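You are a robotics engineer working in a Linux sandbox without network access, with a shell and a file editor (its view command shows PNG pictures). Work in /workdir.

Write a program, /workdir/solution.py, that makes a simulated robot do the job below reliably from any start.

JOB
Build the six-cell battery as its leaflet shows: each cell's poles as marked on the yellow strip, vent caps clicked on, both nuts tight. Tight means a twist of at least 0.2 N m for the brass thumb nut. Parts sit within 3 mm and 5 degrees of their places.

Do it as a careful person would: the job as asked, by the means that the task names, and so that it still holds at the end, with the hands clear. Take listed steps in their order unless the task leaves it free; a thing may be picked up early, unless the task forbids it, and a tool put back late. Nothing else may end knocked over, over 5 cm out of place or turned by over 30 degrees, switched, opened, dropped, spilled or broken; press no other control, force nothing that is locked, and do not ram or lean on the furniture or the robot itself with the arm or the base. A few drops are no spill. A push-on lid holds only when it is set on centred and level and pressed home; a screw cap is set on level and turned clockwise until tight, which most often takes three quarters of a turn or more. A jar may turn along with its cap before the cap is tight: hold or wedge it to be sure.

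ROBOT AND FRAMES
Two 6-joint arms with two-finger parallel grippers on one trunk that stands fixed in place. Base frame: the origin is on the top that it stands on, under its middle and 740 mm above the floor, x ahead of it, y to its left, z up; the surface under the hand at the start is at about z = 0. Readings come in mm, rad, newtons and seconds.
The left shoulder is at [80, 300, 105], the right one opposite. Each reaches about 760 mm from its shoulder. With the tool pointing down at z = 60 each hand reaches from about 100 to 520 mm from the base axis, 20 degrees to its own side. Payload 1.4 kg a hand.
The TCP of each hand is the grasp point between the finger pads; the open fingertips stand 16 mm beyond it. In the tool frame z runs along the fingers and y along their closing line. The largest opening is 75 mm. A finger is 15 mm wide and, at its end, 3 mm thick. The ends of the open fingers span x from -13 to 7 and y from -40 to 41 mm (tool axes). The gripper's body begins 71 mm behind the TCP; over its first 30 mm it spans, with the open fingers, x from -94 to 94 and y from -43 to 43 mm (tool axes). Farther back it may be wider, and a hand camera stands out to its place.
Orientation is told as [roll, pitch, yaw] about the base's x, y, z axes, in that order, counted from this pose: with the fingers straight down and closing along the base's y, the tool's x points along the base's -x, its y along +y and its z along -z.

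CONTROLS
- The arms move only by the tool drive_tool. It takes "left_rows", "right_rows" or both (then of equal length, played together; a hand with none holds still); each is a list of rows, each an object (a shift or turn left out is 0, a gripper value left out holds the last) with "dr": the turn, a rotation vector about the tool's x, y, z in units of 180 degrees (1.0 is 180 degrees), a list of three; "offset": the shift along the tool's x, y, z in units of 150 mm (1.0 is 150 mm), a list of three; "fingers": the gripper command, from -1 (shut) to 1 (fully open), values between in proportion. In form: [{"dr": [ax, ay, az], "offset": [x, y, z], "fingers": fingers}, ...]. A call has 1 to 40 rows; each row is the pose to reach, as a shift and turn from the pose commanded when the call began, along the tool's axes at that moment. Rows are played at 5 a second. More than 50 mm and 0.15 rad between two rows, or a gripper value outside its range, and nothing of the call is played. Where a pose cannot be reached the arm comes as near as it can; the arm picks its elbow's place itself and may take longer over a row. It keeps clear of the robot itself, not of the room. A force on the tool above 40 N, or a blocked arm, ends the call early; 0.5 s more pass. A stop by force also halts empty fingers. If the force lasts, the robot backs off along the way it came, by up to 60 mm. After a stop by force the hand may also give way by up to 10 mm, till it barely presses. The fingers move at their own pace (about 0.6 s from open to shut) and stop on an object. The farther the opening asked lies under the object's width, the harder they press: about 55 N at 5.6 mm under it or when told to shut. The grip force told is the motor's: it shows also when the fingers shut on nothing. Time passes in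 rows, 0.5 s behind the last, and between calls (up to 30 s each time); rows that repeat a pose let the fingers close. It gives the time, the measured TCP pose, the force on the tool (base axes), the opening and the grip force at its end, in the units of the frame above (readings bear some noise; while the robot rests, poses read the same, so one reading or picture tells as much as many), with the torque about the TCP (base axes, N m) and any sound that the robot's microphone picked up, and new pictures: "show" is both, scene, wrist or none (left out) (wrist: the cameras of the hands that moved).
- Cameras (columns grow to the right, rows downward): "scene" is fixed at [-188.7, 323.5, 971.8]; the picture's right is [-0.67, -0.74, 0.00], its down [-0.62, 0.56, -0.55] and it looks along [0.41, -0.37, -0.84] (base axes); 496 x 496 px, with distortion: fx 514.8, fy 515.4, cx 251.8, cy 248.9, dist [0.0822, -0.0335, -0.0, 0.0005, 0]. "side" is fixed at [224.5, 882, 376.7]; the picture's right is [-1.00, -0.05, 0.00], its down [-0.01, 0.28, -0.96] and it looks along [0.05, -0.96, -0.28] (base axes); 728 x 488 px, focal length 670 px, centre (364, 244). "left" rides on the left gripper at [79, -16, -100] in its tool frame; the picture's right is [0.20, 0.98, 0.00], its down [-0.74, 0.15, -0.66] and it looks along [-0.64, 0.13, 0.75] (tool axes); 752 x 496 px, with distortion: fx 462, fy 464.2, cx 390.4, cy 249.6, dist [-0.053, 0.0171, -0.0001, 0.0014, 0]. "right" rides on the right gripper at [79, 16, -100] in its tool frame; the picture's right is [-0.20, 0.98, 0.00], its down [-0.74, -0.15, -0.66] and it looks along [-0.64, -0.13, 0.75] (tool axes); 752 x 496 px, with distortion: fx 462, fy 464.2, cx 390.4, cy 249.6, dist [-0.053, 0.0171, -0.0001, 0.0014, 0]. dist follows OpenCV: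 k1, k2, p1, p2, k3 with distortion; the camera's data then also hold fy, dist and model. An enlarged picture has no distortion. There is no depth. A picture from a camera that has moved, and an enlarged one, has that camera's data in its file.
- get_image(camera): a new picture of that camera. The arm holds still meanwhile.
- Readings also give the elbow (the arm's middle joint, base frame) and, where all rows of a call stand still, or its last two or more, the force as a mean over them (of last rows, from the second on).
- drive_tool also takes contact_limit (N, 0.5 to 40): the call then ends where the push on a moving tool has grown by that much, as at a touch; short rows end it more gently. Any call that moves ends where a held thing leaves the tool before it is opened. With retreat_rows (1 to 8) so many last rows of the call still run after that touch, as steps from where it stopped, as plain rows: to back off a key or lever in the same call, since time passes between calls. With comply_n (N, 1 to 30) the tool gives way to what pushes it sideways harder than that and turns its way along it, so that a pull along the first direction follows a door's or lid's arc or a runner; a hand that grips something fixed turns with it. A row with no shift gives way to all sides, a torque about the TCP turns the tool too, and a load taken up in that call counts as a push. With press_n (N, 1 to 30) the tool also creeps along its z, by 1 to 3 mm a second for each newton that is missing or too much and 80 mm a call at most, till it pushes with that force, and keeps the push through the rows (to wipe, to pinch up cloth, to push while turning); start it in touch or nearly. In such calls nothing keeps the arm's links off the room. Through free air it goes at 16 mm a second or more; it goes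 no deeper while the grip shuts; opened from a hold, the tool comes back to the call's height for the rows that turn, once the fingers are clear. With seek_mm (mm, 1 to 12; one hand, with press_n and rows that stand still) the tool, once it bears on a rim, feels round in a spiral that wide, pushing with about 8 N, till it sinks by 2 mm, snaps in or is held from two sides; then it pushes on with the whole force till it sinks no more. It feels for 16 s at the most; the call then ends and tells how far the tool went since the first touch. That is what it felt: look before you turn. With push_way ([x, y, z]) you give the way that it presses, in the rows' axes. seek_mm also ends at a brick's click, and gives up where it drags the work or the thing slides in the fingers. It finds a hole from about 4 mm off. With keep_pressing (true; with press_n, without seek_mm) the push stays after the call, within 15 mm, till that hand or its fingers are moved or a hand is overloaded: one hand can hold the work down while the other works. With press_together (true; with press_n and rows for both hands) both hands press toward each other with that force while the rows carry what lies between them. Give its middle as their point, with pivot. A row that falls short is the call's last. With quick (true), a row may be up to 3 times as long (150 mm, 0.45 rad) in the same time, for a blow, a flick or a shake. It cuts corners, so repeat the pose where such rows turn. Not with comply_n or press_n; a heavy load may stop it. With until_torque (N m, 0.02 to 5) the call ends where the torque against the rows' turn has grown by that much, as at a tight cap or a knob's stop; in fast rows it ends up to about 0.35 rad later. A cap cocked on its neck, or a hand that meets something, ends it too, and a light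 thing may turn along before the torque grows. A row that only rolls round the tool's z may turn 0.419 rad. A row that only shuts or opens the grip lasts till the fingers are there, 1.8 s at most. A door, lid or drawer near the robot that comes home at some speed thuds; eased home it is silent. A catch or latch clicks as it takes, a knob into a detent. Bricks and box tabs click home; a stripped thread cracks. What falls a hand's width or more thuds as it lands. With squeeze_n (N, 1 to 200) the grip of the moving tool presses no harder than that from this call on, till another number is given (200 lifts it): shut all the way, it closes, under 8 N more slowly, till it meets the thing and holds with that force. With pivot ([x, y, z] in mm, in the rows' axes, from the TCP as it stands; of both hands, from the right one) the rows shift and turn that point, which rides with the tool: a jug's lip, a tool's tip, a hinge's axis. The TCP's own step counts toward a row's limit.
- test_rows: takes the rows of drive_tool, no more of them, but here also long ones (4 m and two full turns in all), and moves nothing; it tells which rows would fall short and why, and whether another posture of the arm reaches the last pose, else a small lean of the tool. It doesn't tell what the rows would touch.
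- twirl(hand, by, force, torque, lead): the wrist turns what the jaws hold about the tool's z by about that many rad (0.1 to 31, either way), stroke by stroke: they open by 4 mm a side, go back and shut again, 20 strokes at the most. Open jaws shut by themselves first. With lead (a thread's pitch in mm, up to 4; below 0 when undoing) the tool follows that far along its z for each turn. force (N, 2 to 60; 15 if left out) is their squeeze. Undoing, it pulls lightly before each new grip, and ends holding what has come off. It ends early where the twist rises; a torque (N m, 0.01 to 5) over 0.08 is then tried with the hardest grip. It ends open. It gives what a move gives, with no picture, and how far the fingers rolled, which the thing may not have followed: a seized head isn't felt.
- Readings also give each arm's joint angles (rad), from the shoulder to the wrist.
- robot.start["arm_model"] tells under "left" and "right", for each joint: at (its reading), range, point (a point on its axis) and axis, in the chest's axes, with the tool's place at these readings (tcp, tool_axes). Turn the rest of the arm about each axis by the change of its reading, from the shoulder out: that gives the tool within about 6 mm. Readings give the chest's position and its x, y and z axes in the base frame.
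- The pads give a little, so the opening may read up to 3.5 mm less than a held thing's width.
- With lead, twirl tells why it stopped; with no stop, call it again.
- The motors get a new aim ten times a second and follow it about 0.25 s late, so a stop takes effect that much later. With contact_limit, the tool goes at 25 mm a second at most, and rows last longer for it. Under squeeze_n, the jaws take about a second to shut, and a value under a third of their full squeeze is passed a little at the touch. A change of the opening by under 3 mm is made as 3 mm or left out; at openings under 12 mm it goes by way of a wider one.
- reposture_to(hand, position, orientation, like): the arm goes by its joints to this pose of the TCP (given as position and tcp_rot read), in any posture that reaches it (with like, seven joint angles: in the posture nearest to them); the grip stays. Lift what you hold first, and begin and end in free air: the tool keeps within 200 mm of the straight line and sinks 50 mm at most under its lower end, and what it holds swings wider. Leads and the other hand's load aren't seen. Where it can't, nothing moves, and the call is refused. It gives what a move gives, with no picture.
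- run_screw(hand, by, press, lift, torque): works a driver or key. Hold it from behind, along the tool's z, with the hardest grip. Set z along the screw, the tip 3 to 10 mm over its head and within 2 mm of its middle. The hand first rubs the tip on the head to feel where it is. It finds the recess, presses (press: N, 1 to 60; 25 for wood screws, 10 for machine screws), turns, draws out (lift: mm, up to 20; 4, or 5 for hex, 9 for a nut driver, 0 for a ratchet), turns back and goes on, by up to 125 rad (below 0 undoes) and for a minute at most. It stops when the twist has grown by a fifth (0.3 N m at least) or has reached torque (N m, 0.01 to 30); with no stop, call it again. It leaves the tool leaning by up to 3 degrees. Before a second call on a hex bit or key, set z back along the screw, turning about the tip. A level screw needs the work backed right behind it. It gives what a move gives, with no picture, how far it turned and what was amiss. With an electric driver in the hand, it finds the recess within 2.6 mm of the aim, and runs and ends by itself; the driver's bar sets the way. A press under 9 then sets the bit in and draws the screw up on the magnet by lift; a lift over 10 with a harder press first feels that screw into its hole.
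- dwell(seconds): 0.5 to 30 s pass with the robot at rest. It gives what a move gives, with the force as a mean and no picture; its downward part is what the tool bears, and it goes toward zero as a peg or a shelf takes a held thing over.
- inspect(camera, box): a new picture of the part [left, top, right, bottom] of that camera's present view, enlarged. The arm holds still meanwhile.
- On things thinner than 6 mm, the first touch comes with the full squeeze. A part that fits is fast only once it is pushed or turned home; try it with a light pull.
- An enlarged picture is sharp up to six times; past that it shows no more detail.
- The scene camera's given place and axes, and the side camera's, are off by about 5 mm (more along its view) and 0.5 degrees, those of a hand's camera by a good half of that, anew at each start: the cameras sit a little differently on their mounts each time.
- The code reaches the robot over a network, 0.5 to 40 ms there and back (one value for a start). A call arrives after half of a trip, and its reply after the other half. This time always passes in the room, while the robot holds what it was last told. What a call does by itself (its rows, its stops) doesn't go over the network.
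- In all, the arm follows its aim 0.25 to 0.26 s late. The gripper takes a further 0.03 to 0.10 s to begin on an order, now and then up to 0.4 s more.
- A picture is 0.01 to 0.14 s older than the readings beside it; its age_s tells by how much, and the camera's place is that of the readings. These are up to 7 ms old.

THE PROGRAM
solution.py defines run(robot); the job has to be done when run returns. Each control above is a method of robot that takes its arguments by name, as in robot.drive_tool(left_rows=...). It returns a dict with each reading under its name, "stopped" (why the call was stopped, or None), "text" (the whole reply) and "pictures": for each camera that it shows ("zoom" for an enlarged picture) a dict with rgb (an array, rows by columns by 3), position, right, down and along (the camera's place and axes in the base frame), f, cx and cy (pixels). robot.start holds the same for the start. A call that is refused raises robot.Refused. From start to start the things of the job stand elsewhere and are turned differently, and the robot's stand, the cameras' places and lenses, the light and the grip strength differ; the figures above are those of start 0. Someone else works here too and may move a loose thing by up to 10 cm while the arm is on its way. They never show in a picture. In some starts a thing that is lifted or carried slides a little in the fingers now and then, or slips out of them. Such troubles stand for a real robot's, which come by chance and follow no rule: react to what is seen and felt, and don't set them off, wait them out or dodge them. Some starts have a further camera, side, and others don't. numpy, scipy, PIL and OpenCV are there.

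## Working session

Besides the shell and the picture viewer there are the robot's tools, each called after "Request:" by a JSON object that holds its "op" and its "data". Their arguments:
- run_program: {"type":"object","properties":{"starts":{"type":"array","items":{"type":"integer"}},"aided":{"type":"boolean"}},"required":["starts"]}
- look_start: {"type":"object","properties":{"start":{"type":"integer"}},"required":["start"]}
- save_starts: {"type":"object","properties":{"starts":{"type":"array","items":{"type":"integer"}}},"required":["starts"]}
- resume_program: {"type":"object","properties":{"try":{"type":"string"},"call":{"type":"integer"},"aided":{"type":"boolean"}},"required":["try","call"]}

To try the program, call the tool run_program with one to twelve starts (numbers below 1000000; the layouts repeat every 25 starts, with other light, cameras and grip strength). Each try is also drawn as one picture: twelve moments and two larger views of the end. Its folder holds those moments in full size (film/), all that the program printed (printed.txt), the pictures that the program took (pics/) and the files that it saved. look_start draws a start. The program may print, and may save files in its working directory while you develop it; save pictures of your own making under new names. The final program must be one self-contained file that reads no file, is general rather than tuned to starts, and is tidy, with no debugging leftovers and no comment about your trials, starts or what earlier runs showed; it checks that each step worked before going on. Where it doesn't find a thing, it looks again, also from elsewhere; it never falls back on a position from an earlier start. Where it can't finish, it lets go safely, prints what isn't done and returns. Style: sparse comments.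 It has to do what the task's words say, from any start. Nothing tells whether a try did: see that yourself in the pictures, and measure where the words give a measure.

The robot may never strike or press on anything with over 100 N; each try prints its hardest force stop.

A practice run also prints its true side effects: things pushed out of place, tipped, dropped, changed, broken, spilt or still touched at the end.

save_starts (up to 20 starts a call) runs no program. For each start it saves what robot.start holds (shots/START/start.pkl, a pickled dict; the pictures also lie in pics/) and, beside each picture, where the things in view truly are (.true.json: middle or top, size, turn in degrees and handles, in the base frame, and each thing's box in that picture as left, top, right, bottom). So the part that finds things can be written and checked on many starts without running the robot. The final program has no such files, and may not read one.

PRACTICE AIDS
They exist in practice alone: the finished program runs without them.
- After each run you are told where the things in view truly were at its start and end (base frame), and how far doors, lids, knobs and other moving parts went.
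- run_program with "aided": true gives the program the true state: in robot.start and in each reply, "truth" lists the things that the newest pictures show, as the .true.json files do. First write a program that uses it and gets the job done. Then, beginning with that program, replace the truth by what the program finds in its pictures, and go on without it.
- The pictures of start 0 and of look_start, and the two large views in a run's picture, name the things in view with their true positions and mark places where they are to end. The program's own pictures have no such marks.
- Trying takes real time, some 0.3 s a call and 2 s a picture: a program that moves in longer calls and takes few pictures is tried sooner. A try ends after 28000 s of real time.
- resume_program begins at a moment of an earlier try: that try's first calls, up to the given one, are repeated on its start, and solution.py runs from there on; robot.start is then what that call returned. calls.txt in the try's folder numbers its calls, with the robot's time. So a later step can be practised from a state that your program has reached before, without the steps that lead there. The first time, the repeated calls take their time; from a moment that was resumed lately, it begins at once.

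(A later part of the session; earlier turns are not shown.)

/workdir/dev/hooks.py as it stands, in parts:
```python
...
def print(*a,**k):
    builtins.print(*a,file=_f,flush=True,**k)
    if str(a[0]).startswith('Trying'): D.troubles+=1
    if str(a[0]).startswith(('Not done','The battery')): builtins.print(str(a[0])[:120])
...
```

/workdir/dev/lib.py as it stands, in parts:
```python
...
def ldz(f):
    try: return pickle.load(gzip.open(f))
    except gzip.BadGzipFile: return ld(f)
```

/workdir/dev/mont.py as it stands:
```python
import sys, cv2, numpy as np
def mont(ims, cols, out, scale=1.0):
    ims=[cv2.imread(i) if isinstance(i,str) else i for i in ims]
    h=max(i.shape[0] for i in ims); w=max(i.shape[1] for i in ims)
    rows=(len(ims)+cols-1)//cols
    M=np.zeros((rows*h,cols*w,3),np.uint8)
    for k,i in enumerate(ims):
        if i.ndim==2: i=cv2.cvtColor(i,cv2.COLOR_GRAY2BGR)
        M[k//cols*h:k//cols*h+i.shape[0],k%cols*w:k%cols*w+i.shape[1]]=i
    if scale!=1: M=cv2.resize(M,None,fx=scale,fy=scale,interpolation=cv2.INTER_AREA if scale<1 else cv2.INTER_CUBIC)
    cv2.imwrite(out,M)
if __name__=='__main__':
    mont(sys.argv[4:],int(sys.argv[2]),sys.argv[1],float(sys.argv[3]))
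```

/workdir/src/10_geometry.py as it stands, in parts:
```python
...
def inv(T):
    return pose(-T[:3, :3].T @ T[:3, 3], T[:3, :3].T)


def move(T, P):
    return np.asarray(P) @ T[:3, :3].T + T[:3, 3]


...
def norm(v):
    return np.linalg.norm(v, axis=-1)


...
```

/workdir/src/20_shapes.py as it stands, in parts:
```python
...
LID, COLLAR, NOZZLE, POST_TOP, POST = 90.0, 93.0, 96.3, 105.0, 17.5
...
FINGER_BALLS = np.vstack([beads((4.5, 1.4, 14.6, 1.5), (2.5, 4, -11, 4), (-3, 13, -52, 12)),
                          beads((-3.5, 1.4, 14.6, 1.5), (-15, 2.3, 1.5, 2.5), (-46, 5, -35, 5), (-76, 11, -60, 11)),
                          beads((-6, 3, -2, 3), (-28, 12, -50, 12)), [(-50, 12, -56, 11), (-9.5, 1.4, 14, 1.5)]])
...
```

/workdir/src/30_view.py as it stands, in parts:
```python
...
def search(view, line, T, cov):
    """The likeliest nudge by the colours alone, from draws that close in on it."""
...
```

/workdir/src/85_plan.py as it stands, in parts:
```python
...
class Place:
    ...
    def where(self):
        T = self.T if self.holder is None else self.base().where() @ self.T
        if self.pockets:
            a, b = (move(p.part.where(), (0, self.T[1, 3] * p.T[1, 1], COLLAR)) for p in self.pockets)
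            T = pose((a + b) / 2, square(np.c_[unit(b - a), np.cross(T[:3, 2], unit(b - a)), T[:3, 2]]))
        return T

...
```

View /workdir/dev/m1.png

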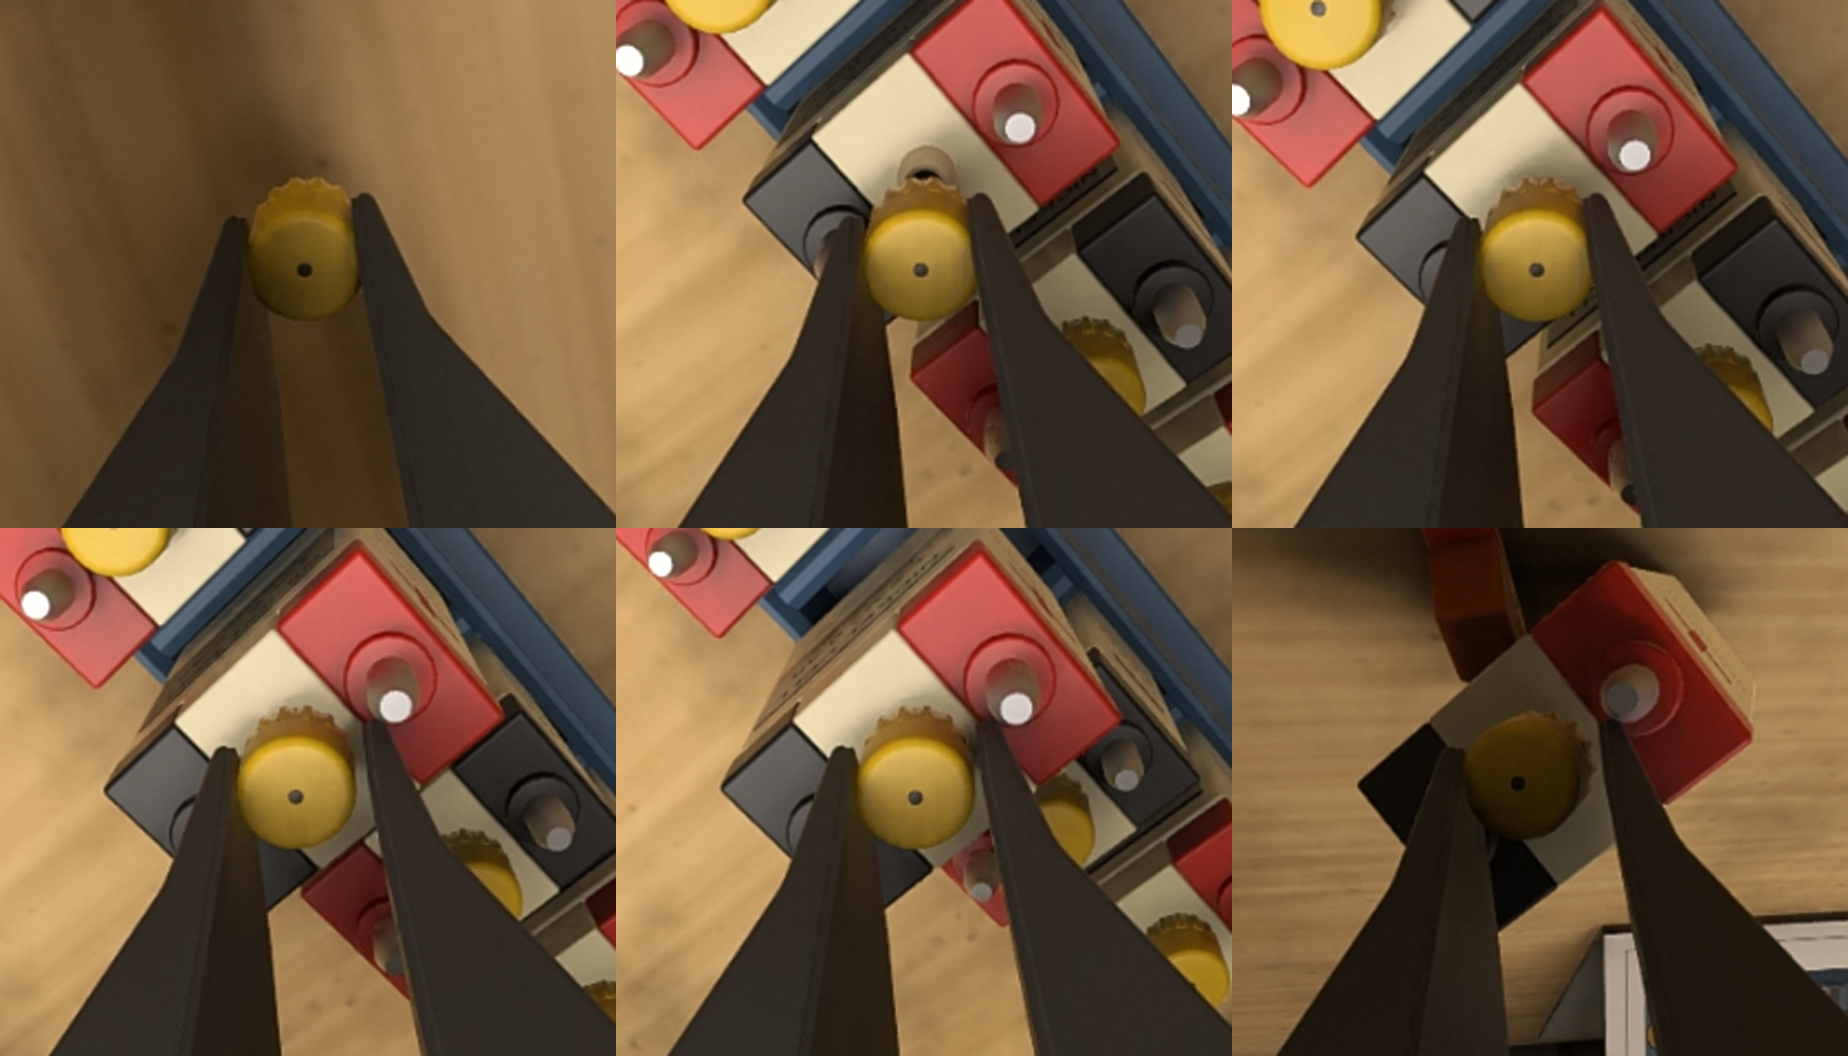

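```bash
cd /workdir; grep -n "FINGER" src/10_geometry.py src/20_shapes.py; sed -n '/^FINGER_PIECES/,/^def pole_gaps/p' src/*.py | head -60; sed -n '/^def cell_shape/,/^def link_shape/p' src/20_shapes.py; sed -n '/^class Shape/,/^def /p' src/20_shapes.py | head -90
```

```text
src/20_shapes.py:5:WOOD, BLUE, THREAD, RED, BLACK, CREAM, STEEL, ORANGE, COPPER, YELLOW, BRASS, CLEAR, DARK, PAPER, FINGER, GLOSS = range(16)
src/20_shapes.py:229:FINGER_LINE = np.array([(6.2, 22.5, -47.6), (6.1, 7.7, -11.5), (5.9, 2.6, 16), (5.9, 0.1, 16), (-4.9, 0.1, 16),
src/20_shapes.py:231:FINGER_PIECES = [np.array([(6, 0, 16), (6, 2.7, 16), (-5, 0, 16), (-5, 2.7, 16), (6, 0, -12), (6, 7.8, -12), (-30, 0, -12),
src/20_shapes.py:241:        line = (FINGER_LINE + (0, opening / 2, 0)) * (1, side, 1)
src/20_shapes.py:243:            s.border(a, b, unit(X - Z), FINGER, WOOD, out)
src/20_shapes.py:249:    up, P = T[..., 2, :3], np.vstack([FINGER_LINE, (-12, 1.5, 16)])
src/20_shapes.py:265:FINGER_BALLS = np.vstack([beads((4.5, 1.4, 14.6, 1.5), (2.5, 4, -11, 4), (-3, 13, -52, 12)),
FINGER_PIECES = [np.array([(6, 0, 16), (6, 2.7, 16), (-5, 0, 16), (-5, 2.7, 16), (6, 0, -12), (6, 7.8, -12), (-30, 0, -12),
                           (-30, 3, -12)]),
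                 np.array([(6, 0, -11), (6, 7.7, -11), (-30, 0, -11), (6, 23, -48), (6, 0, -48), (-62, 1, -48), (6, 25, -80),
                           (6, 0, -80), (-80, 1, -70), (-60, 20, -70)])]


def finger_shape(opening):
    s = Shape(1.5)
    s.solid((0, 0, -200), (1, 1, -199), BLACK)
    for side in (-1, 1):
        line = (FINGER_LINE + (0, opening / 2, 0)) * (1, side, 1)
        for a, b, out in zip(line, line[1:], (Y * side, Y * side, Z, -X, -X, -X)):
            s.border(a, b, unit(X - Z), FINGER, WOOD, out)
    return s.done((0, 0, 0))


def lowest_tip(T, opening):
    """The height of the fingers' lowest point, by pose of the tool."""
    up, P = T[..., 2, :3], np.vstack([FINGER_LINE, (-12, 1.5, 16)])
    return T[..., 2, 3] + (up[..., ::2] @ P[:, ::2].T - abs(up[..., 1:2]) * (P[:, 1] + np.expand_dims(opening, -1) / 2)).min(-1)


def camera_mount(side):
    R = np.array([[0.2029, -0.7386, -0.6429], [0.9792, 0.153, 0.1332], [0, -0.6565, 0.7543]])
    return pose((78.65, -16.35 * side, -99.7), square(np.diag([1, side, 1]) @ R @ np.diag([side, 1, 1])))


def beads(*stops):
    """Balls (x, y, z, radius) strung closely along a line of such balls."""
    stops = np.array(stops, float)
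    counts = [int(norm(b[:3] - a[:3]) / (a[3] + b[3] + 3) * 1.4) + 1 for a, b in zip(stops, stops[1:])]
    return np.vstack([np.linspace(a, b, n, endpoint=False) for a, b, n in zip(stops, stops[1:], counts)] + [stops[-1]])


FINGER_BALLS = np.vstack([beads((4.5, 1.4, 14.6, 1.5), (2.5, 4, -11, 4), (-3, 13, -52, 12)),
                          beads((-3.5, 1.4, 14.6, 1.5), (-15, 2.3, 1.5, 2.5), (-46, 5, -35, 5), (-76, 11, -60, 11)),
                          beads((-6, 3, -2, 3), (-28, 12, -50, 12)), [(-50, 12, -56, 11), (-9.5, 1.4, 14, 1.5)]])


def hand_balls(side):
    rails = [beads((x, -34, -74, 15), (x, 34, -74, 15)) for x in (-76, -44, -12)]
    return np.vstack(rails + [beads((-44, 0, -105, 34), (-44, 0, -190, 34)), [(-78, 0, -98, 20)],
                              beads((-5, -4 * side, -120, 11), (62, -14 * side, -110, 10)), [(85, -17 * side, -107, 21)]])


POLE_BALLS = beads((-2, 0, 15, 60), (-5, 0, 85, 44), (-150, 0, 620, 32))


def pole_gaps(P):
def cell_shape():
    s = Shape(3.0)
    s.box((-16, -26, 0), (16, 26, 78), CREAM, 1.5, [Z])
    s.box((-16, -10, 78), (16, 10, LID), CREAM, 0.5, [Y, -Y, -Z])
    s.rod(0, 0, LID, NOZZLE - 2, 4.5, CREAM, False)
    s.rod(0, 0, LID, NOZZLE, 3.0, CREAM, False)
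    s.disc((0, 0, NOZZLE), 2.5, Z, DARK, CREAM)
    for k, stuff in ((-1, RED), (1, BLACK)):
        s.box((-16, 10 * k, 78), (16, 26 * k, LID), stuff, 0.5, [-k * Y, -Z])
        s.border((-16, 10 * k, LID), (16, 10 * k, LID), Z, stuff, CREAM, -k * Y)
        s.border((-16, 26 * k, 78.2), (16, 26 * k, 78.2), k * Y, stuff, CREAM, -Z)
        for j in (-1, 1):
            s.border((16 * j, 10 * k, 78), (16 * j, 10 * k, LID), j * X, stuff, CREAM, -k * Y)
            s.border((16 * j, 10 * k, 78.2), (16 * j, 26 * k, 78.2), j * X, stuff, CREAM, -Z)
        s.rod(0, POST * k, LID, COLLAR, 6, stuff, False)
        s.rod(0, POST * k, COLLAR, 100.5, 3.5, STEEL)
        s.rod(0, POST * k, 100.5, POST_TOP, 2.2, STEEL, False)
        s.rim((0, POST * k, POST_TOP), 2, Z, STEEL)
    return s.done((0, -18, 88))


def carrier_shape():
    s = Shape(5.0)
    half, wide = 126.4, 31.4
    s.box((-156, -40, 1.5), (156, 40, FLOOR), BLUE, 0.5, [-Z])
    s.box((-half, -wide, FLOOR), (half, wide, RIM), BLUE, 0, [-Z], False)
    for k in (-1, 1):
        s.solid((-half, wide * k, FLOOR), (half, 26.6 * k, 42.5), BLUE)
        s.solid((-half, wide * k, FLOOR), (half, 30 * k, RIM - 0.5), BLUE)
        s.rod(STUD * k, 0, 12, STUD_TOP - 15, 2.9, STEEL)
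    for i in range(7):
        x = (i - 3) * PITCH
        s.solid((max(x - 4.4, -half), -27, FLOOR), (min(x + 4.4, half), 27, 42.5), BLUE)
    for i in range(6):
        x = (i - 2.5) * PITCH
        for k in (-1, 1):
            s.corner((x + 16.6 * k, -23, 41.5), (x + 16.6 * k, 23, 41.5), -k * X, Z, BLUE)
            s.corner((x - 13, 26.6 * k, 41.5), (x + 13, 26.6 * k, 41.5), -k * Y, Z, BLUE)
    s.step = 1.1
    for k in (-1, 1):
        s.rod(STUD * k, 0, STUD_TOP - 15, STUD_TOP - 2, 2.9, THREAD)
        s.rim((STUD * k, 0, STUD_TOP), 1.8, Z, THREAD)
    return s.done((0, 0, 25))


def link_shape():
class Shape:
    """A part's solids, and sample points on the edges that show in a picture."""

    def __init__(self, step):
        self.step, self.boxes, self.rods, self.edges = step, [], [], []

    def _add(self, P, along, n1, n2, radius, inner, outer, hint):
        rows = [np.broadcast_to(np.asarray(v, float), P.shape) for v in (along, n1, n2, hint)]
        self.edges.append(np.c_[P, *rows, np.tile([radius, inner, outer], (len(P), 1))])

    def _dots(self, a, b):
        a, b = np.asarray(a, float), np.asarray(b, float)
        n = max(1, round(norm(b - a) / self.step))
        return a + ((np.arange(n) + 0.5) / n)[:, None] * (b - a), unit(b - a)

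    def corner(self, a, b, n1, n2, stuff, radius=0.0):
        self._add(*self._dots(a, b), n1, n2, radius, stuff, -1, np.add(n1, n2))

    def border(self, a, b, face, inner, outer, outward):
        self._add(*self._dots(a, b), face, face, 0, inner, outer, outward)

    def solid(self, lo, hi, stuff):
        self.boxes.append(np.r_[np.minimum(lo, hi), np.maximum(lo, hi), stuff])

    def box(self, lo, hi, stuff, radius=0.0, without=(), solid=True):
        """without: outward normals of the faces that lie against something and have no edges."""
        ends = np.array([np.minimum(lo, hi) + radius, np.maximum(lo, hi) - radius])
        if solid:
            self.solid(ends[0] - 0.5 * radius, ends[1] + 0.5 * radius, stuff)
        for k in range(3):
            i, j = (k + 1) % 3, (k + 2) % 3
            for si, sj in ((0, 0), (0, 1), (1, 0), (1, 1)):
                n1, n2 = np.eye(3)[i] * (2 * si - 1), np.eye(3)[j] * (2 * sj - 1)
                if not any(n1 @ w > 0.5 or n2 @ w > 0.5 for w in without):
                    e = ends.copy()
                    e[:, i], e[:, j] = ends[si, i], ends[sj, j]
                    self.corner(e[0], e[1], n1, n2, stuff, radius)

    def _round(self, r, face):
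        n = int(np.clip(2 * np.pi * r / self.step * 1.5, 8, 36))
        u = np.roll(np.abs(face), 1)
        t = np.arange(n)[:, None] * 2 * np.pi / n
        out = np.cos(t) * u + np.sin(t) * np.cross(face, u)
        return out, np.cross(face, out)

    def disc(self, centre, r, face, inner, outer, hole=False):
        out, along = self._round(r, face)
        self._add(centre + r * out, along, face, face, 0, inner, outer, -out if hole else out)

    def rim(self, centre, r, face, stuff, radius=0.0):
        out, along = self._round(r, face)
        self._add(centre + (r - radius) * out - radius * face, along, face, out, radius, stuff, -1, face + out)

    def rod(self, x, y, z0, z1, r, stuff, sides=True):
        self.rods.append([x, y, z0, z1, r, stuff])
        for s in (-1, 1) if sides else ():
            self._add(*self._dots((x, y, z0), (x, y, z1)), 0, 0, s * r, stuff, -1, 0)

    def done(self, key):
        self.key = np.array(key, float)
        self.boxes = np.array(self.boxes, np.float32).reshape(-1, 7)
        self.rods = np.array(self.rods, np.float32).reshape(-1, 6)
        self.edges = np.vstack(self.edges)
        r = self.rods
        self.hull = np.vstack([self.boxes[:, :6], np.c_[r[:, :2] - r[:, 4:5], r[:, 2], r[:, :2] + r[:, 4:5], r[:, 3]]])
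        self.lo, self.hi = self.hull[:, :3].min(0), self.hull[:, 3:].max(0)
        self.middle, self.size = (self.lo + self.hi) / 2, norm(self.hi - self.lo) / 2
        self.bulk, fine = self.lattice(27), self.lattice(max(13.5, self.size / 8))
        self.skin = fine[(np.minimum(fine - self.lo, self.hi - fine) < 0.1).any(1)]
        return self

    def lattice(self, step):
        return np.stack(np.meshgrid(*(np.linspace(a, b, 2 + int((b - a) / step)) for a, b in zip(self.lo, self.hi))), -1).reshape(-1, 3)

    def laid(self, axis, deg):
        """The pose of the part when tipped about a level axis, over the origin and touching the table."""
        R, rims = turn(axis * deg * DEG), self.edges[self.edges[:, 12:15].any(1)]
        return pose(np.r_[-R[:2] @ self.middle, (rims[:, 15] - rims[:, :3] @ R[2]).max()], R) if deg else np.eye(4)

    def cast(self, eye, rays, shrink=0.25):
        """How far along each ray the part is first hit, and the stuff there."""
        eye, d = eye.astype(np.float32), rays.astype(np.float32) + np.float32(1e-9)
        b, r = self.boxes, self.rods
        near, far = np.float32(0), np.float32(np.inf)
        for k in range(3):
            t0, t1 = (b[:, k] + shrink - eye[k]) / d[:, k, None], (b[:, k + 3] - shrink - eye[k]) / d[:, k, None]
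            near, far = np.maximum(near, np.minimum(t0, t1)), np.minimum(far, np.maximum(t0, t1))
        hits = np.where(near < far, near, np.inf)
        e = eye[:2] - r[:, :2]
        a = (d[:, :2] ** 2).sum(1)[:, None]
```

```bash
cd /workdir; cat src/60_world.py | sed -n 60,354p; sed -n 135,160p src/80_rig.py
```

```text
    """Which squares of the table have been seen bare, or covered by something that is no part."""
    STEP, ORIGIN = 10.0, np.array([-90.0, -900])

    def __init__(self):
        self.grid = np.dstack([np.moveaxis(np.indices((88, 180)), 0, -1) * self.STEP + self.ORIGIN, np.zeros((88, 180))])
        self.votes, self.searched = np.zeros((88, 180)), np.zeros((2, 88, 180))
        self.lo, self.hi = np.array([-999, -440.0]), np.array([600, 440.0])
        self.survey()

    def at(self, layer, P):
        i = np.clip(np.rint((P[..., :2] - self.ORIGIN) / self.STEP), 0, np.array(layer.shape) - 1).astype(int)
        return layer[i[..., 0], i[..., 1]]

    def inside(self, mm):
        return ((self.grid[..., :2] > self.lo + mm) & (self.grid[..., :2] < self.hi - mm)).all(-1)

    def near(self, thing, mm):
        middle, size, angle = cv2.minAreaRect(np.float32(move(thing.where(), thing.shape.bulk)[:, :2]))
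        P = move(inv(flat(*middle, angle * DEG)), self.grid)[..., :2]
        return norm(np.maximum(abs(P) - np.array(size) / 2, 0)) < mm

    def take(self, view, eye, unhidden):
        P = move(inv(eye), self.grid)
        uv, coarse = view.pixels(P), norm(P) / view.focal[0]
        seen = (P[..., 2] > 30) & (view.at(unhidden, uv) > 0) & (norm(P) < 4 * eye[2, 3]) & (coarse < 6)
        t = tint(view.at(view.rgb, uv))
        wood = (abs(t[..., 0] - 0.225) < 0.06) & (abs(t[..., 1] - 0.47) < 0.115) & (t[..., 2] > -1.1)
        self.votes = np.clip(self.votes + seen * np.where(wood, 1.5, -1), -2, 3)
        free = cv2.erode(unhidden, np.ones((15, 15)))
        for searched, height in zip(self.searched, (10, LID)):
            P = move(inv(eye), self.grid + height * Z)
            sharp = np.clip(1.9 - norm(P) / view.focal[0], 0, 1) * np.clip(2 * (eye[2, 3] - height) / norm(P), 0, 1)
            searched += (P[..., 2] > 30) * view.at(free, view.pixels(P)) * sharp
        self.survey()

    def survey(self):
        """The table's bounds, beyond which walls may stand, and the heights to keep above."""
        bare = cv2.morphologyEx(np.uint8(self.votes > 0), cv2.MORPH_OPEN, np.ones((3, 3)))
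        _, patch, stats, _ = cv2.connectedComponentsWithStats(cv2.dilate(bare, np.ones((7, 7))))
        bare = bare & (stats[patch, 4] > 500)
        if bare.sum() > 500:
            xs, ys = np.nonzero(bare.sum(1) > 7)[0], np.nonzero(bare.sum(0) > 7)[0]
            self.lo[1], self.hi = min(self.grid[0, ys[0], 1] - 4, -440), np.maximum(self.grid[xs[-1], ys[-1], :2] + 4, (600, 440))
        covered = np.uint8(self.inside(15) & (self.votes < 0) & (self.grid[..., 0] > 180))
        solid = cv2.morphologyEx(covered, cv2.MORPH_OPEN, np.ones((5, 5)))
        self.height = np.where(solid, 100 + 20 * cv2.distanceTransform(solid, cv2.DIST_L2, 3), 0)
        self.apart = np.minimum(cv2.distanceTransform(1 - solid, cv2.DIST_L2, 5), 99) * self.STEP - 5
        self.height = cv2.dilate(self.height, np.ones((9, 9)))


class World:
    def __init__(self, belief):
        self.belief, self.things, self.floor, self.upsets = belief, [], Floor(), []
        self.strip, self.marks = 0.0, np.zeros((2, 6))
        self.scales = {kind: Numbers(belief, np.eye(1) * (0.15 / shape.size) ** 2) for kind, shape in SHAPES.items()}
        self.scales['link'].shift(0.008)

    def all(self, kind):
        return [t for t in self.things if t.kind == kind and not t.lost]

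    def loose(self, kind):
        return [t for t in self.all(kind) if t.holder is None]

    def missing(self):
        return [kind for kind, count in COUNT.items() if len(self.all(kind)) < count]

    def shown(self):
        return [t for t in self.things if not t.lost and not getattr(t.holder, 'lost', False)]

    def forget(self, thing):
        thing.lost = True
        if thing.sightings > 2:
            self.upsets.append((thing.middle()[:2], 250))
        self.floor.searched[:, self.floor.near(thing, 110)] = 0
        if thing.kind != 'carrier':
            self.things.remove(thing)
            thing.drop()

    def upset(self, place):
        """Whether things hereabouts may have fallen over."""
        return any(norm(place[:2] - middle) < radius for middle, radius in self.upsets)

    def others(self, eye, but=None):
        return [(t.shape, inv(eye) @ t.where()) for t in self.shown() if t is not but]

    def fit(self, view, camera, thing, extra=0):
        eye = camera()
        guess = eye.inv() @ thing.guess()
        sight, scale = move(guess.T, thing.shape.key), self.scales[thing.kind]
        far, ray = norm(sight), np.r_[sight @ guess.T[:3, :3], 0, 0, 0]
        guess = Guess(pose(scale.value * sight) @ guess.T, guess.A + np.outer(ray, scale.A))
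        blur = spread(far / 900, 0.08 + far / 3000) + np.outer(ray, ray) * (0.2 * far / view.focal[0] / thing.shape.size) ** 2
        fit = Fit(view, thing.shape, guess.T, self.belief.cov(guess) + blur + extra, self.others(eye.T, thing))
        fit.guess, fit.blur = guess, blur
        fit.good = fit.count >= 20 and fit.surprise < 40 and fit.score > min(0.42 + 0.006 * fit.surprise, 0.52)
        return fit

    def accept(self, thing, fit):
        self.belief.learn(fit.guess, fit.pull, fit.info, fit.blur)
        thing.fit, thing.misses, thing.sightings = fit, 0, thing.sightings + 1

    def see(self, view, camera, most=9, wanted=()):
        """Fits the known things that show. Returns those that fitted and those that are plainly not there."""
        eye, sizes = inv(camera().T), {}
        for thing in self.shown():
            thing.fit = None
            uv = view.pixels(move(eye @ thing.where(), thing.shape.edges[::5, :3]))
            shows = view.at(view.clear, uv) > 0
            if (shows.mean() > 0.1 or thing in wanted and shows.sum() > 3) and (thing.kind != 'leaflet' or view.fixed):
                sizes[thing] = norm(np.ptp(uv[shows], axis=0)) * (1.5 if thing.kind == 'carrier' else 1)
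        chosen = sorted(sizes, key=lambda t: (t not in wanted, -sizes[t]))[:most]
        good, failed = [], []
        for thing in sorted(chosen, key=lambda t: (t.kind == 'leaflet', -sizes[t])):
            if sizes[thing] > 14:
                fit = self.fit(view, camera, thing)
                (good if fit.good else failed).append(thing)
                if fit.good:
                    self.accept(thing, fit)
        gone = []
        for thing in failed:
            fit = self.fit(view, camera, thing)
            ways = ([thing.resting(7, 8 if thing.shape.size < 100 else 3)] if thing.holder is None else
                    [thing.sliding(3, 8), thing.sliding(8, 18)] if isinstance(thing.holder, Arm) else [])
            for wider in ways:
                if not fit.good and fit.share > 0.3:
                    wide = self.fit(view, camera, thing, wider)
                    if wide.good and wide.score > max(0.6, fit.score + 0.1):
                        thing.loosen(wider)
                        fit = wide
            if fit.good:
                self.accept(thing, fit)
                good.append(thing)
            elif fit.share > 0.5 and sizes[thing] > 20:
                thing.misses += 1
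                gone += [thing] * bool(fit.score < 0.36 or thing.misses > 3)
        return good, gone

    def find(self, view, camera, kinds):
        """Looks for parts that aren't known yet, wherever their colour shows. A cell that lies may show its black end alone."""
        found, clues = [], [(kind, *CLUES[kind][:2]) for kind in kinds] + [('cell', BLACK, 200)] * ('cell' in kinds)
        for kind, stuff, least in clues:
            weight = view.like(stuff)
            if kind in ('leaflet', 'carrier'):
                weight = cv2.morphologyEx(weight, cv2.MORPH_CLOSE, np.ones((5, 5)))
            for uv, area in sorted(zip(*view.spots(weight, 12)), key=lambda spot: -spot[1])[:14 * (len(self.belief.free) > 11)]:
                eye, ray = camera().T, view.rays(uv)
                down = -(eye[:3, :3] @ ray)[2]
                far = (eye[2, 3] - SHAPES[kind].key[2]) / max(down, 1e-3)
                place, area = move(eye, ray * far), area * (far / view.focal[0]) ** 2
                upset = kind in FALLEN and kind in self.missing() and self.upset(place)
                if down < 0.25 or far < 40 or area < least / (1 + upset) or norm(place[:2]) > 950 or place[0] > 740:
                    continue
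                if stuff != CLUES[kind][0] and not upset:
                    continue
                likely = kind in self.missing() and min([norm(t.middle() - place) for t in self.shown()], default=0) < 350 or kind == 'carrier'
                if kind != 'leaflet' and (far > (0.8, 1.6)[bool(likely)] * view.focal[0] * (1 + SHAPES[kind].size / 40) or area > 25 * least):
                    continue
                first, explained = np.inf, False
                for other in self.shown():
                    T = inv(eye) @ other.where()
                    (depth,), (made_of,) = other.shape.cast(inv(T)[:3, 3], ray[None] @ T[:3, :3], -1.5)
                    sure = other.fit is not None and other.fit.score > 0.6
                    alike = made_of == stuff or sure and other.kind == kind or {made_of, stuff} == {YELLOW, BRASS} and (sure or other.sightings > 2)
                    if other.kind == 'carrier' and depth < np.inf:  # its strip
                        x, y, z = abs(move(inv(T), depth * ray))
                        alike |= x < 130 and 29 < y < 34 and 11 < z < 40
                    explained |= depth < far + 400 if alike else depth < far + 8 and (made_of == PAPER or not upset)
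                    first = min(first, depth)
                if explained:
                    continue
                thing = self.try_out(view, camera, kind, stuff, ray, upset, max(eye[2, 3] - first * down, 0))
                if thing:
                    found.append(self.enter(thing))
                    if COUNT[kind] == 1:
                        break
        return found

    def placings(self, view, eye, kind, stuff, ray, rests, height):
        """Poses on that ray in which a part's colours match the picture, the best first."""
        shape, (yaws, reach, step) = SHAPES[kind], CLUES[kind][2:]
        near = [(s, T) for s, T in self.others(eye) if norm(np.cross(ray, move(T, s.middle))) < s.size + 2 * shape.size]
        shifts = np.mgrid[-reach[0]:reach[0] + 1:step, -reach[1]:reach[1] + 1:step].reshape(2, -1).T
        way, tries = eye[:3, :3] @ ray, []

        def onto_ray(yaw, rest, key):
            T = flat(0, 0, yaw * DEG, height)
            key = move(T @ rest, key)
            T[:2, 3] = (eye[:3, 3] + way * (key[2] - eye[2, 3]) / way[2] - key)[:2]
            return T

        for rest in rests:
            lying = kind in FALLEN and lean(rest) > 0
            for yaw in np.arange(0, 360, np.diff(yaws)[0] if len(yaws) > 1 else 30) if lying and (len(yaws) > 1 or lean(rest) < 3) else yaws:
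                T = onto_ray(yaw, rest, shape.key)
                line = Outline(view, shape, inv(eye) @ T @ rest, near, 100, cut=False)
                if len(line.P) > 15 and (line.inner == stuff).sum() > 2 * lying - 1:
                    T = onto_ray(yaw, rest, line.P[line.inner == stuff].mean(0)) if lying else T
                    uv, n, _ = line.project(view, inv(eye) @ T @ rest)
                    spots = view.pixels(move(inv(eye) @ T, move(rest, line.P) + np.c_[shifts, 0 * shifts[:, 0]][:, None]))
                    score = line.match(view, spots, n, max(1.5, 0.6 * step * view.focal[0] / norm(move(T @ rest, shape.key) - eye[:3, 3])))
                    tries += [(score[i], T @ flat(*shifts[i]) @ rest) for i in np.argsort(-score)[:1 + (shape.size > 100)]]
        return [T for score, T in sorted(tries, key=lambda t: -t[0]) if score > 0.4]

    def try_out(self, view, camera, kind, stuff, ray, upset, height, least=0.62):
        """A part on that ray that fits the picture, if any. Where things are upset it may lie, lean, or be at that height."""
        shape, (yaws, _, step), eye = SHAPES[kind], CLUES[kind][2:], camera().T
        groups = [([pose(R=turn(Y * 29 * DEG * (kind == 'leaflet')))], 0, False, 3 if shape.size > 100 else 2)]
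        if upset:
            groups += [([rest], 0, False, 2) for rest in tipped(kind, FALLEN[kind][1])]
            groups += [(tipped(kind, (0, 30, 60, 90, 120, 180)), h, True, 6) for h in {0, height * (height > 4)}]
        thing, best = Thing(self.belief, kind, np.eye(4), np.zeros((6, 6))), None
        for rests, h, loose, count in groups:
            handicap = loose * (0.04 if shape.size > 50 else 0.1)
            tries = self.placings(view, eye, kind, stuff, ray, rests, h)[:count] if least + handicap < 0.9 else []
            while tries:
                thing.T = tries.pop(0)
                turning = 0.6 * np.diff(yaws)[0] if len(yaws) > 1 else 18 if 0 < lean(thing.T) < 3 else 0.1
                cov = thing.resting(1.2 * step, turning, *(8, 15) * loose) + spread(0, (0, kind == 'leaflet', 0))
                thing.restart(thing.T, cov)
                fit = self.fit(view, camera, thing)
                if loose and fit.score > 0.3:
                    thing.restart(eye @ fit.T, cov := cov / 4)
                    fit = self.fit(view, camera, thing)
                lowest = move(eye @ fit.T, shape.edges[:, :3])[:, 2].min()
                if fit.good and fit.share > 0.45 and fit.score - handicap > least and (not loose or -5 < lowest < h + 25):
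                    best, least = (fit, thing.T, cov), fit.score - handicap + 0.01
                    if kind == 'carrier':
                        tries += [thing.T @ flat(*fit.shift[[0, 1, 5]]) @ flat(k * PITCH, 0) for k in (-1, 0, 1)]
        if best is None:
            return thing.drop()
        thing.restart(*best[1:])
        thing.loosen(thing.resting(60, 10))
        self.accept(thing, best[0])
        return thing

    def rethink(self, view, camera, thing):
        """From afar a small part that has fallen over looks like one that stands; a near picture tells."""
        thing.lost, ray = True, unit(move(inv(camera().T), thing.middle()))
        height = move(thing.where(), thing.shape.bulk)[:, 2].min()
        least = max(thing.fit.score + 0.05, 0.62) if thing.fit else 0.62
        other = self.try_out(view, camera, thing.kind, CLUES[thing.kind][0], ray, True, max(height, 0), least)
        thing.lost = False
        if other and other.where()[:3, 2] @ thing.where()[:3, 2] < 0.94:
            self.forget(thing)
            self.enter(other)
        elif other:
            other.drop()

    def enter(self, thing):
        """Adds a newly found part; a known one that it overlaps must have been moved."""
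        around = self.floor.near(thing, 15 + 0.6 * min(thing.shape.hi[2], 110))
        self.floor.votes[around] = np.maximum(self.floor.votes[around], 0)
        same = [t for t in self.things if t.kind == thing.kind]
        if same and thing.kind == 'carrier':
            flip = flat(0, 0, np.pi * (same[0].T[:2, 0] @ thing.T[:2, 0] < 0))
            same[0].become(thing.guess() @ flip)
            same[0].lost, same[0].fit = False, thing.fit
            thing.drop()
            return same[0]
        same.sort(key=lambda other: norm(other.middle() - thing.middle()))
        stale = [other for other in same if other.holder is None and other.fit is None]
        if same and norm(same[0].middle() - thing.middle()) < 0.9 * min(thing.shape.hi - thing.shape.lo):
            if same[0] not in stale or not same[0].misses:
                thing.drop()
                return same[0]
            self.forget(same[0])
        elif stale and len(same) > COUNT[thing.kind]:
            self.forget(stale[0])
        self.things.append(thing)
        return thing

    def unhidden(self, view, eye):
        layer = view.clear.copy()
        for thing in self.shown():
            T, shape = inv(eye) @ thing.where(), thing.shape
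            for box in shape.hull if thing.kind in ('carrier', 'cover') else [np.r_[shape.lo, shape.hi]]:
                view.hide(move(T, corners(box)), 3, layer)
        return layer

    def read_strip(self, view, eye, carrier):
        """Counts on which long side the yellow strip shows, and which of its marks are red."""
        ring = 7.6 * np.array([(1, 0, 1), (1, 0, -1), (-1, 0, 1), (-1, 0, -1)]) / 2 ** 0.5
        xs = (np.arange(6) - 2.5) * PITCH
        for k, side in enumerate((-1, 1)):
            marks = np.c_[xs, np.full(6, 31.6 * side), np.full(6, 25.3)]
            P = move(inv(eye) @ carrier.where(), marks[:, None] + np.r_[ring, 16 * np.array([X, -X])])
            rays = unit(P).reshape(-1, 3)
            depth = np.min([s.cast(inv(T)[:3, 3], rays @ T[:3, :3])[0] for s, T in self.others(eye)], 0).reshape(6, 6)
            facing = -side * unit(P) @ (inv(eye) @ carrier.where())[:3, 1]
            uv = view.pixels(P)
            shows = (depth > norm(P) - 2) & (view.at(view.clear, uv) > 0) & (facing * view.focal[0] / norm(P) > 0.2)
            t = tint(view.at(view.rgb, uv))
            yellow = shows * np.clip((t[..., 1] - 0.5) * 4, -1, 1)
            self.strip -= side * yellow[:, 4:].sum()
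            self.marks[k] += (shows * np.clip((t[..., 0] - 0.5) * 4, -1, 1))[:, :4].sum(1) * (yellow[:, 4:].sum() > 0)
        hands = np.array([(arm.where(arm.first)[:2, 3], arm.chain.tool(arm.first)[:2, 3]) for arm in self.arms])
        believed, read = (flat(*middle, np.arctan2(-x, y)) for middle, (x, y) in zip(hands.mean(0), hands[0] - hands[1]))
        for frame in [self.scene] + [arm.stand for arm in self.arms] + [t for t in self.world.things if t.holder is None]:
            frame.T = read @ inv(believed) @ frame.T

    def take_in(self, view, camera, wanted=(), most=7, seek=True):
        """Updates the world by one picture, and returns the parts that fitted."""
        world = self.world
        good, gone = world.see(view, camera, most, wanted)
        self.anchor()
        for thing in gone:
            if thing.holder is None and thing.kind != 'leaflet':
                world.forget(thing)
        for thing in wanted[:1]:
            if seek and thing in world.loose(getattr(thing, 'kind', None)) and thing.shape.size < 50 and world.upset(thing.middle()):
                world.rethink(view, camera, thing)
        if seek:
            kinds = [kind for kind in COUNT if kind in world.missing() or (COUNT[kind] > 1 and world.loose(kind))]
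            good += world.find(view, camera, kinds)
            world.floor.take(view, camera().T, world.unhidden(view, camera().T))
            for carrier in world.all('carrier'):
                if carrier.fit:
                    world.read_strip(view, camera().T, carrier)
        return good

    def look(self, arm, *wanted, most=7, seek=True):
```

```bash
cd /workdir; export OMP_NUM_THREADS=1; cat > dev/t90.py <<'E'
from lib import *
import re
rows=[]
for d in sorted(glob.glob('/workdir/runs/04[0-7]*')):
    if not os.path.exists(d+'/end.pkl'): continue
    try: job,n=ldz(d+'/end.pkl')
    except Exception as e: continue
    if not job.steps: continue
    car=job.steps[0][0].holder.where(); arm=None; fails=0
    for l in open(d+'/log.txt'):
        m=re.search(r'choose .* cost ([-\d.]+) (left|right) ',l)
        if m: arm=job.rig.arms[m.group(2)=='right']; cost=float(m.group(1))
        m=re.search(r'take .* in hand \[(.*?)\] \[(.*?)\]',l)
        if m: p=np.array(m.group(1).split(),float); z=np.array(m.group(2).split(),float)
        m=re.search(r'insert .* (vent cap \d) (True|False) .* q \[(.*?)\]',l)
        if m and arm:
            if m.group(2)=='False': fails+=1; continue
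            q=np.array(m.group(3).split(),float); T=inv(car)@arm.where(q)
            yaw=np.degrees(np.arctan2(abs(T[0,1]),abs(T[1,1])))
            T[:3,3]=LID*Z-T[:3,:3]@p
            B=np.vstack([FINGER_BALLS+(0,7.25,0,0),(FINGER_BALLS+(0,7.25,0,0))*(1,-1,1,1)])
            P=move(T,B[:,:3]); g=np.inf
            for k in(-1,1):
                for r,top in((3.5,100.5),(2.2,105)):
                    g=min(g,(np.hypot(np.maximum(norm(P[:,:2]-(0,k*POST))-r,0),np.maximum(P[:,2]-top,0))-B[:,3]).min())
            rows.append((yaw,g,np.degrees(np.arcsin(-T[2,0])),cost,fails,os.path.basename(d),m.group(1))); fails=0
rows.sort()
print(len(rows))
for r in rows[:32]: print('yaw %.0f gap %.1f tilt %.0f cost %.1f fails %d %s %s'%r)
a=np.array([r[:5] for r in rows]); print(np.histogram(a[:,0],np.arange(0,91,10))[0]); print([r for r in rows if r[4]>1])
E
PYTHONPATH=$PYTHONPATH:dev python3 dev/t90.py 2>&1 | cut -c1-900
```

```text
119
yaw 4 gap 3.9 tilt -29 cost 15.2 fails 0 045_start188 vent cap 6
yaw 64 gap 2.0 tilt 41 cost 5.1 fails 0 047_start218 vent cap 6
yaw 76 gap 0.5 tilt -38 cost 5.5 fails 3 045_start188 vent cap 1
yaw 76 gap 2.6 tilt 8 cost 2.6 fails 0 044_start172 vent cap 5
yaw 79 gap 3.3 tilt 8 cost 2.5 fails 0 044_start173 vent cap 5
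yaw 82 gap 3.7 tilt 18 cost 2.9 fails 0 044_start171 vent cap 6
yaw 82 gap 5.0 tilt 49 cost 3.6 fails 5 044_start171 vent cap 5
yaw 83 gap 2.3 tilt 17 cost 2.6 fails 0 046_start180 vent cap 2
yaw 83 gap 3.6 tilt -16 cost 10.5 fails 0 045_start189 vent cap 1
yaw 84 gap 3.9 tilt 18 cost 2.9 fails 0 044_start168 vent cap 6
yaw 84 gap 4.6 tilt 7 cost 2.7 fails 0 047_start222 vent cap 4
yaw 84 gap 4.6 tilt 18 cost 2.6 fails 0 046_start181 vent cap 2
yaw 85 gap 4.6 tilt 17 cost 2.9 fails 0 047_start222 vent cap 6
yaw 85 gap 4.6 tilt 18 cost 2.9 fails 0 046_start181 vent cap 3
yaw 86 gap 4.4 tilt 7 cost 2.8 fails 0 044_start172 vent cap 4
yaw 86 gap 5.6 tilt 16 cost 3.0 fails 0 045_start175 vent cap 2
yaw 86 gap 5.9 tilt 33 cost 3.4 fails 0 045_start178 vent cap 6
yaw 86 gap 5.3 tilt 8 cost 3.2 fails 0 045_start175 vent cap 4
yaw 86 gap 5.8 tilt 17 cost 2.9 fails 0 044_start172 vent cap 6
yaw 86 gap 5.3 tilt 18 cost 2.6 fails 0 046_start181 vent cap 4
yaw 86 gap 3.4 tilt 18 cost 3.3 fails 0 047_start218 vent cap 5
yaw 86 gap 4.4 tilt 32 cost 3.4 fails 0 046_start180 vent cap 4
yaw 86 gap 4.6 tilt 26 cost 3.2 fails 0 045_start178 vent cap 4
yaw 87 gap 3.4 tilt -30 cost 4.2 fails 0 045_start187 vent cap 1
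yaw 87 gap 4.6 tilt 18 cost 2.8 fails 0 044_start170 vent cap 6
yaw 87 gap 5.3 tilt 8 cost 2.5 fails 0 044_start173 vent cap 2
yaw 87 gap 5.3 tilt 18 cost 2.8 fails 0 045_start175 vent cap 1
yaw 87 gap 5.4 tilt 25 cost 3.1 fails 0 045_start176 vent cap 6
yaw 87 gap 3.4 tilt -29 cost 4.1 fails 0 044_start169 vent cap 1
yaw 87 gap 5.0 tilt 32 cost 3.4 fails 1 046_start180 vent cap 6
yaw 87 gap 7.1 tilt 43 cost 5.2 fails 0 044_start168 vent cap 4
yaw 87 gap 5.3 tilt 33 cost 6.5 fails 0 046_start195 vent cap 1
[  1   0   0   0   0   0   1   3 114]
[(np.float64(75.64986662122999), np.float64(0.5293919544777701), np.float64(-38.05657743186677), 5.5, 3, '045_start188', 'vent cap 1'), (np.float64(82.36935808103406), np.float64(5.045147109646596), np.float64(48.618209139224604), 3.6, 5, '044_start171', 'vent cap 5'), (np.float64(88.81394393409936), np.float64(5.6842145671661255), np.float64(32.67437836718456), 5.6, 9, '045_start176', 'vent cap 4'), (np.float64(88.93576679261069), np.float64(5.869183461887815), np.float64(32.82600425730207), 3.2, 2, '044_start168', 'vent cap 3'), (np.float64(88.97157432996048), np.float64(6.419880226551995), np.float64(38.59125590957674), 4.3, 3, '047_start218', 'vent cap 4')]
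```

```bash
cd /workdir; export OMP_NUM_THREADS=1; grep -n -B8 -A6 "no free way" runs/046_start192/log.txt | cut -c1-200 | head -60; grep -c "no free way" runs/04[5-7]*/log.txt; cat dev/t40.py; cat dev/lib.py
```

```text
196-  choose 233-233 0.5s cost 2.1 left cell at [260. 169.] -> ['cell 2', 'cell 4', 'cell 6']
197-   look 235 W car=71 cov=65 cel=78 cel=88 cel=80 cel=71 cel=90
198-   look 237 W car=74 cov=66 cel=76 cel=84
199-   settle 237 0 [-0.6 -0.6 -0.4  0.1  0.3  0. ] -> [-0.6 -0.6 -0.4  0.1  0.3  0. ] True
200-   settle 238 1 [ 0.4  0.6  1.4 -0.1  0.1  0.1] -> [ 0.   0.3 -0.6  0.1  0.5 -0.2] True
201-  hold 240-240 0.0s w 51.8 q [-0.61 -0.22  2.16  0.95 -0.11 -0.63]
202-   look 242 W car=79 cel=68 cov=78
203-  take 233-242 1.7s w 51.8 in hand [20.29 -0.99 82.82] [-0.27  0.01 -0.96]
204:Trying again: no free way for the left arm
205-RECOVER 242 496.7 [('left', array([260., 172., 203.]), 51.8)]
206-   look 244 W car=66 cel=67 cov=87 cel=84 cel=80 cel!0 cel=79
207-ADVANCE 244 t=510 cpu=161 done 3 things 22
208:Trying again: no free way for the left arm
209-RECOVER 244 509.5 [('left', array([246., 181., 254.]), 51.8)]
210-   look 246 W car=69 cel=68 cov=88 cel=83 cel=76 cel!0 cel=71
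211-ADVANCE 246 t=520 cpu=170 done 3 things 22
212-   look 248 W car=78 cel=64 cov=80 cel=67 cel=83 cel=76 cel=72
213-   look 250 W car=82 cov=75 cel=77
214-   look 256 W car=77 cov=73 cel=91 cel=82 cel=81 cel=77 cel=96
runs/045_start175/log.txt:0
runs/045_start176/log.txt:0
runs/045_start178/log.txt:0
runs/045_start187/log.txt:0
runs/045_start188/log.txt:0
runs/045_start189/log.txt:0
runs/046_start180/log.txt:0
runs/046_start181/log.txt:0
runs/046_start192/log.txt:2
runs/046_start195/log.txt:0
runs/046_start198/log.txt:0
runs/046_start199/log.txt:0
runs/047_start217/log.txt:0
runs/047_start218/log.txt:0
runs/047_start219/log.txt:0
runs/047_start221/log.txt:0
runs/047_start222/log.txt:0
runs/047_start223/log.txt:0
from lib import *
import json,collections
class R0:
    def __init__(s,st): s.start=ld(f'/workdir/shots/{st}/start.pkl')
    def get_image(s,camera): return s.start
def mk(st):
    job=Job(R0(st)); rig=job.rig; W=job.world
    v=rig.picture(); 
    W.find(v,rig.scene.guess,['leaflet'])
    tr={}
    for f in glob.glob(f'/workdir/shots/{st}/pics/*.true.json'):
        for t in json.load(open(f))['things']: tr[(t['name'],*t['centre'])]=t
    for kind,T in truth(tr.values()):
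        t=Thing(job.belief,kind,T,spread(1,1)); t.fit=True; W.things.append(t)
    W.floor.take(v,rig.scene.T,W.unhidden(v,rig.scene.T))
    for t in W.things:
        if t.kind!='leaflet':
            a=W.floor.near(t,15+0.6*min(t.shape.hi[2],110)); W.floor.votes[a]=np.maximum(W.floor.votes[a],1)
    W.floor.survey()
    for a in rig.arms: a.q=PARK.copy(); a.aimed=PARK.copy()
    return job
def plan(job,st):
    W=job.world; rig=job.rig; P=job.planner
    print('==',st,'missing',{k:COUNT[k]-len(W.all(k)) for k in W.missing()},'floor',W.floor.lo,W.floor.hi,'carrier',[(t.T[:2,3],round(yaw_of(t.T)/DEG)) for t in W.all('carrier')],flush=True)
    if not W.all('carrier'): return
    if not W.strip: W.strip=9; W.marks[0]=9*(-1)**np.arange(6)
    rig.view_from_above=lambda *a,**k:None
    job.lay_out()
    for places in job.steps:
        for _ in range(14):
            op=[p for p in places if not p.part]
            if not op: break
            if not W.loose(op[0].kind):
                k=op[0]; t=Thing(job.belief,k.kind,np.eye(4),spread(1,1)); W.things.append(t); t.holder=k.base(); t.T=inv(t.holder.where())@k.where(); k.part=t; continue
            t=time.time(); cost,arm,part,targets,later=job.loosely(lambda:P.choose(W.loose(op[0].kind),op)); t=time.time()-t
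            if np.isinf(cost):
                print('  INF',op[0].name,[p.T[:2,3] for p in W.loose(op[0].kind)]); 
                k=op[0]; t=W.loose(k.kind)[0]; t.holder=k.base(); t.T=inv(t.holder.where())@k.where(); k.part=t; continue
            grips=P.grips(part); c=P.at_part(arm,part)+later; s,g=np.unravel_index(c.argmin(),c.shape); G=grips.poses[g]; T0=part.where()@grips.turns[s]; note=''
            try:
                arm.opening=min(grips.widths[g]+22,75); rises=P.rises(part.kind,0)
                Q=job.line(arm,T0,G,rises); arm.q=PARK.copy(); m=job.space.route(arm,Q[2])[1]
                arm.q=Q[-1]; arm.opening=0; arm.width=arm.gripped=grips.widths[g]; part.holder=arm; part.T=inv(G); arm.held=part
                costs={pl:P.at_place(arm,pl,part)[:,0] for pl in targets}; pl=min(costs,key=lambda p:costs[p].min())
                if np.isinf(costs[pl].min()):
                    note+=' SETDOWN'; pl=job.loosely(lambda:P.relay(arm,part,0,P.ends(op)))[1]; costs={pl:P.at_place(arm,pl,part)[:,0]}
                T=pl.where()@GRIPS[part.kind].turns[costs[pl].argmin()]
                Q=job.line(arm,T,G,P.rises(part.kind,pl.entry)); m2=job.space.route(arm,Q[-1])[1]
                if min(m,m2)<0.5: note+=' margins %.0f %.0f'%(18*m,18*m2)
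            except Exception as e:
                note+=' FAIL '+repr(e); pl=op[0]; T=pl.where()
            arm.held=None; arm.q=PARK.copy()
            if cost>9 or note or P.spare<8: print('  %.1fs cost %.1f'%(t,cost),arm.name,part.kind,T0[:2,3].round(),'->',pl.name,pl.where()[:2,3].round(),'w',grips.widths[g],'tilt',grips.tilts[g],'spare',P.spare,'askew'*P.askew,note,flush=True)
            part.holder=pl.base(); part.T=T if pl.holder is None else inv(part.holder.where())@T
            if pl.holder is None: part.moves+=1
            else: pl.part=part
    for pl in job.steps[-1]:
        try: a,poses=P.stroke(pl.part,pl.where()@pose(-THREAD_START*Z)); print('  stroke',a.name,5*len(poses),end='')
        except Trouble as e: print('  STROKE',e,end='')
    print(flush=True)
if __name__=='__main__':
  for st in sys.argv[1:]: plan(mk(st),st)
import sys,glob,pickle,time,os
sys.path.insert(0,'/workdir/dev')
_upto=os.environ.get('UPTO','99')
for _f in sorted(glob.glob('/workdir/src/*.py')):
    if os.path.basename(_f)[:2]<=_upto: exec(compile(open(_f).read(),_f,'exec'))
from mont import mont
np.set_printoptions(precision=2,suppress=True,linewidth=170)
def ld(f): return pickle.load(open(f,'rb'))
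KIND={'blue cell carrier':'carrier','wet cell':'cell','cell link':'link','vent cap':'cap','clear cover':'cover'}
def truth(tr): return [(KIND.get(t['name'],'nut'),flat(*t['centre'][:2],t['yaw']*DEG)) for t in tr]
def canvas(v): 
    im=np.clip(v.rgb[:,:,::-1],0,255).astype(np.uint8).copy(); im[v.clear==0]=im[v.clear==0]//2+np.uint8([60,0,60]); return im
def draw(im,v,fit,txt=None,k=1):
    if not hasattr(fit,'line'): return
    uv=(v.pixels(move(fit.T,fit.line.P))+.5)*k-.5
    for p,h in zip(uv,fit.hit): cv2.circle(im,tuple(np.round(p*16).astype(int)),13,(0,255,0) if h>.5 else (255,0,255),-1,cv2.LINE_AA,4)
    cv2.putText(im,txt or '%.2f'%fit.score,tuple(uv.mean(0).astype(int)+[10,-10]),0,.5,(255,255,0),1,cv2.LINE_AA)
import types,gzip
_m=types.ModuleType('sol'); sys.modules['sol']=_m; _m.__dict__.update(globals())
def ldz(f):
    try: return pickle.load(gzip.open(f))
    except gzip.BadGzipFile: return ld(f)
```

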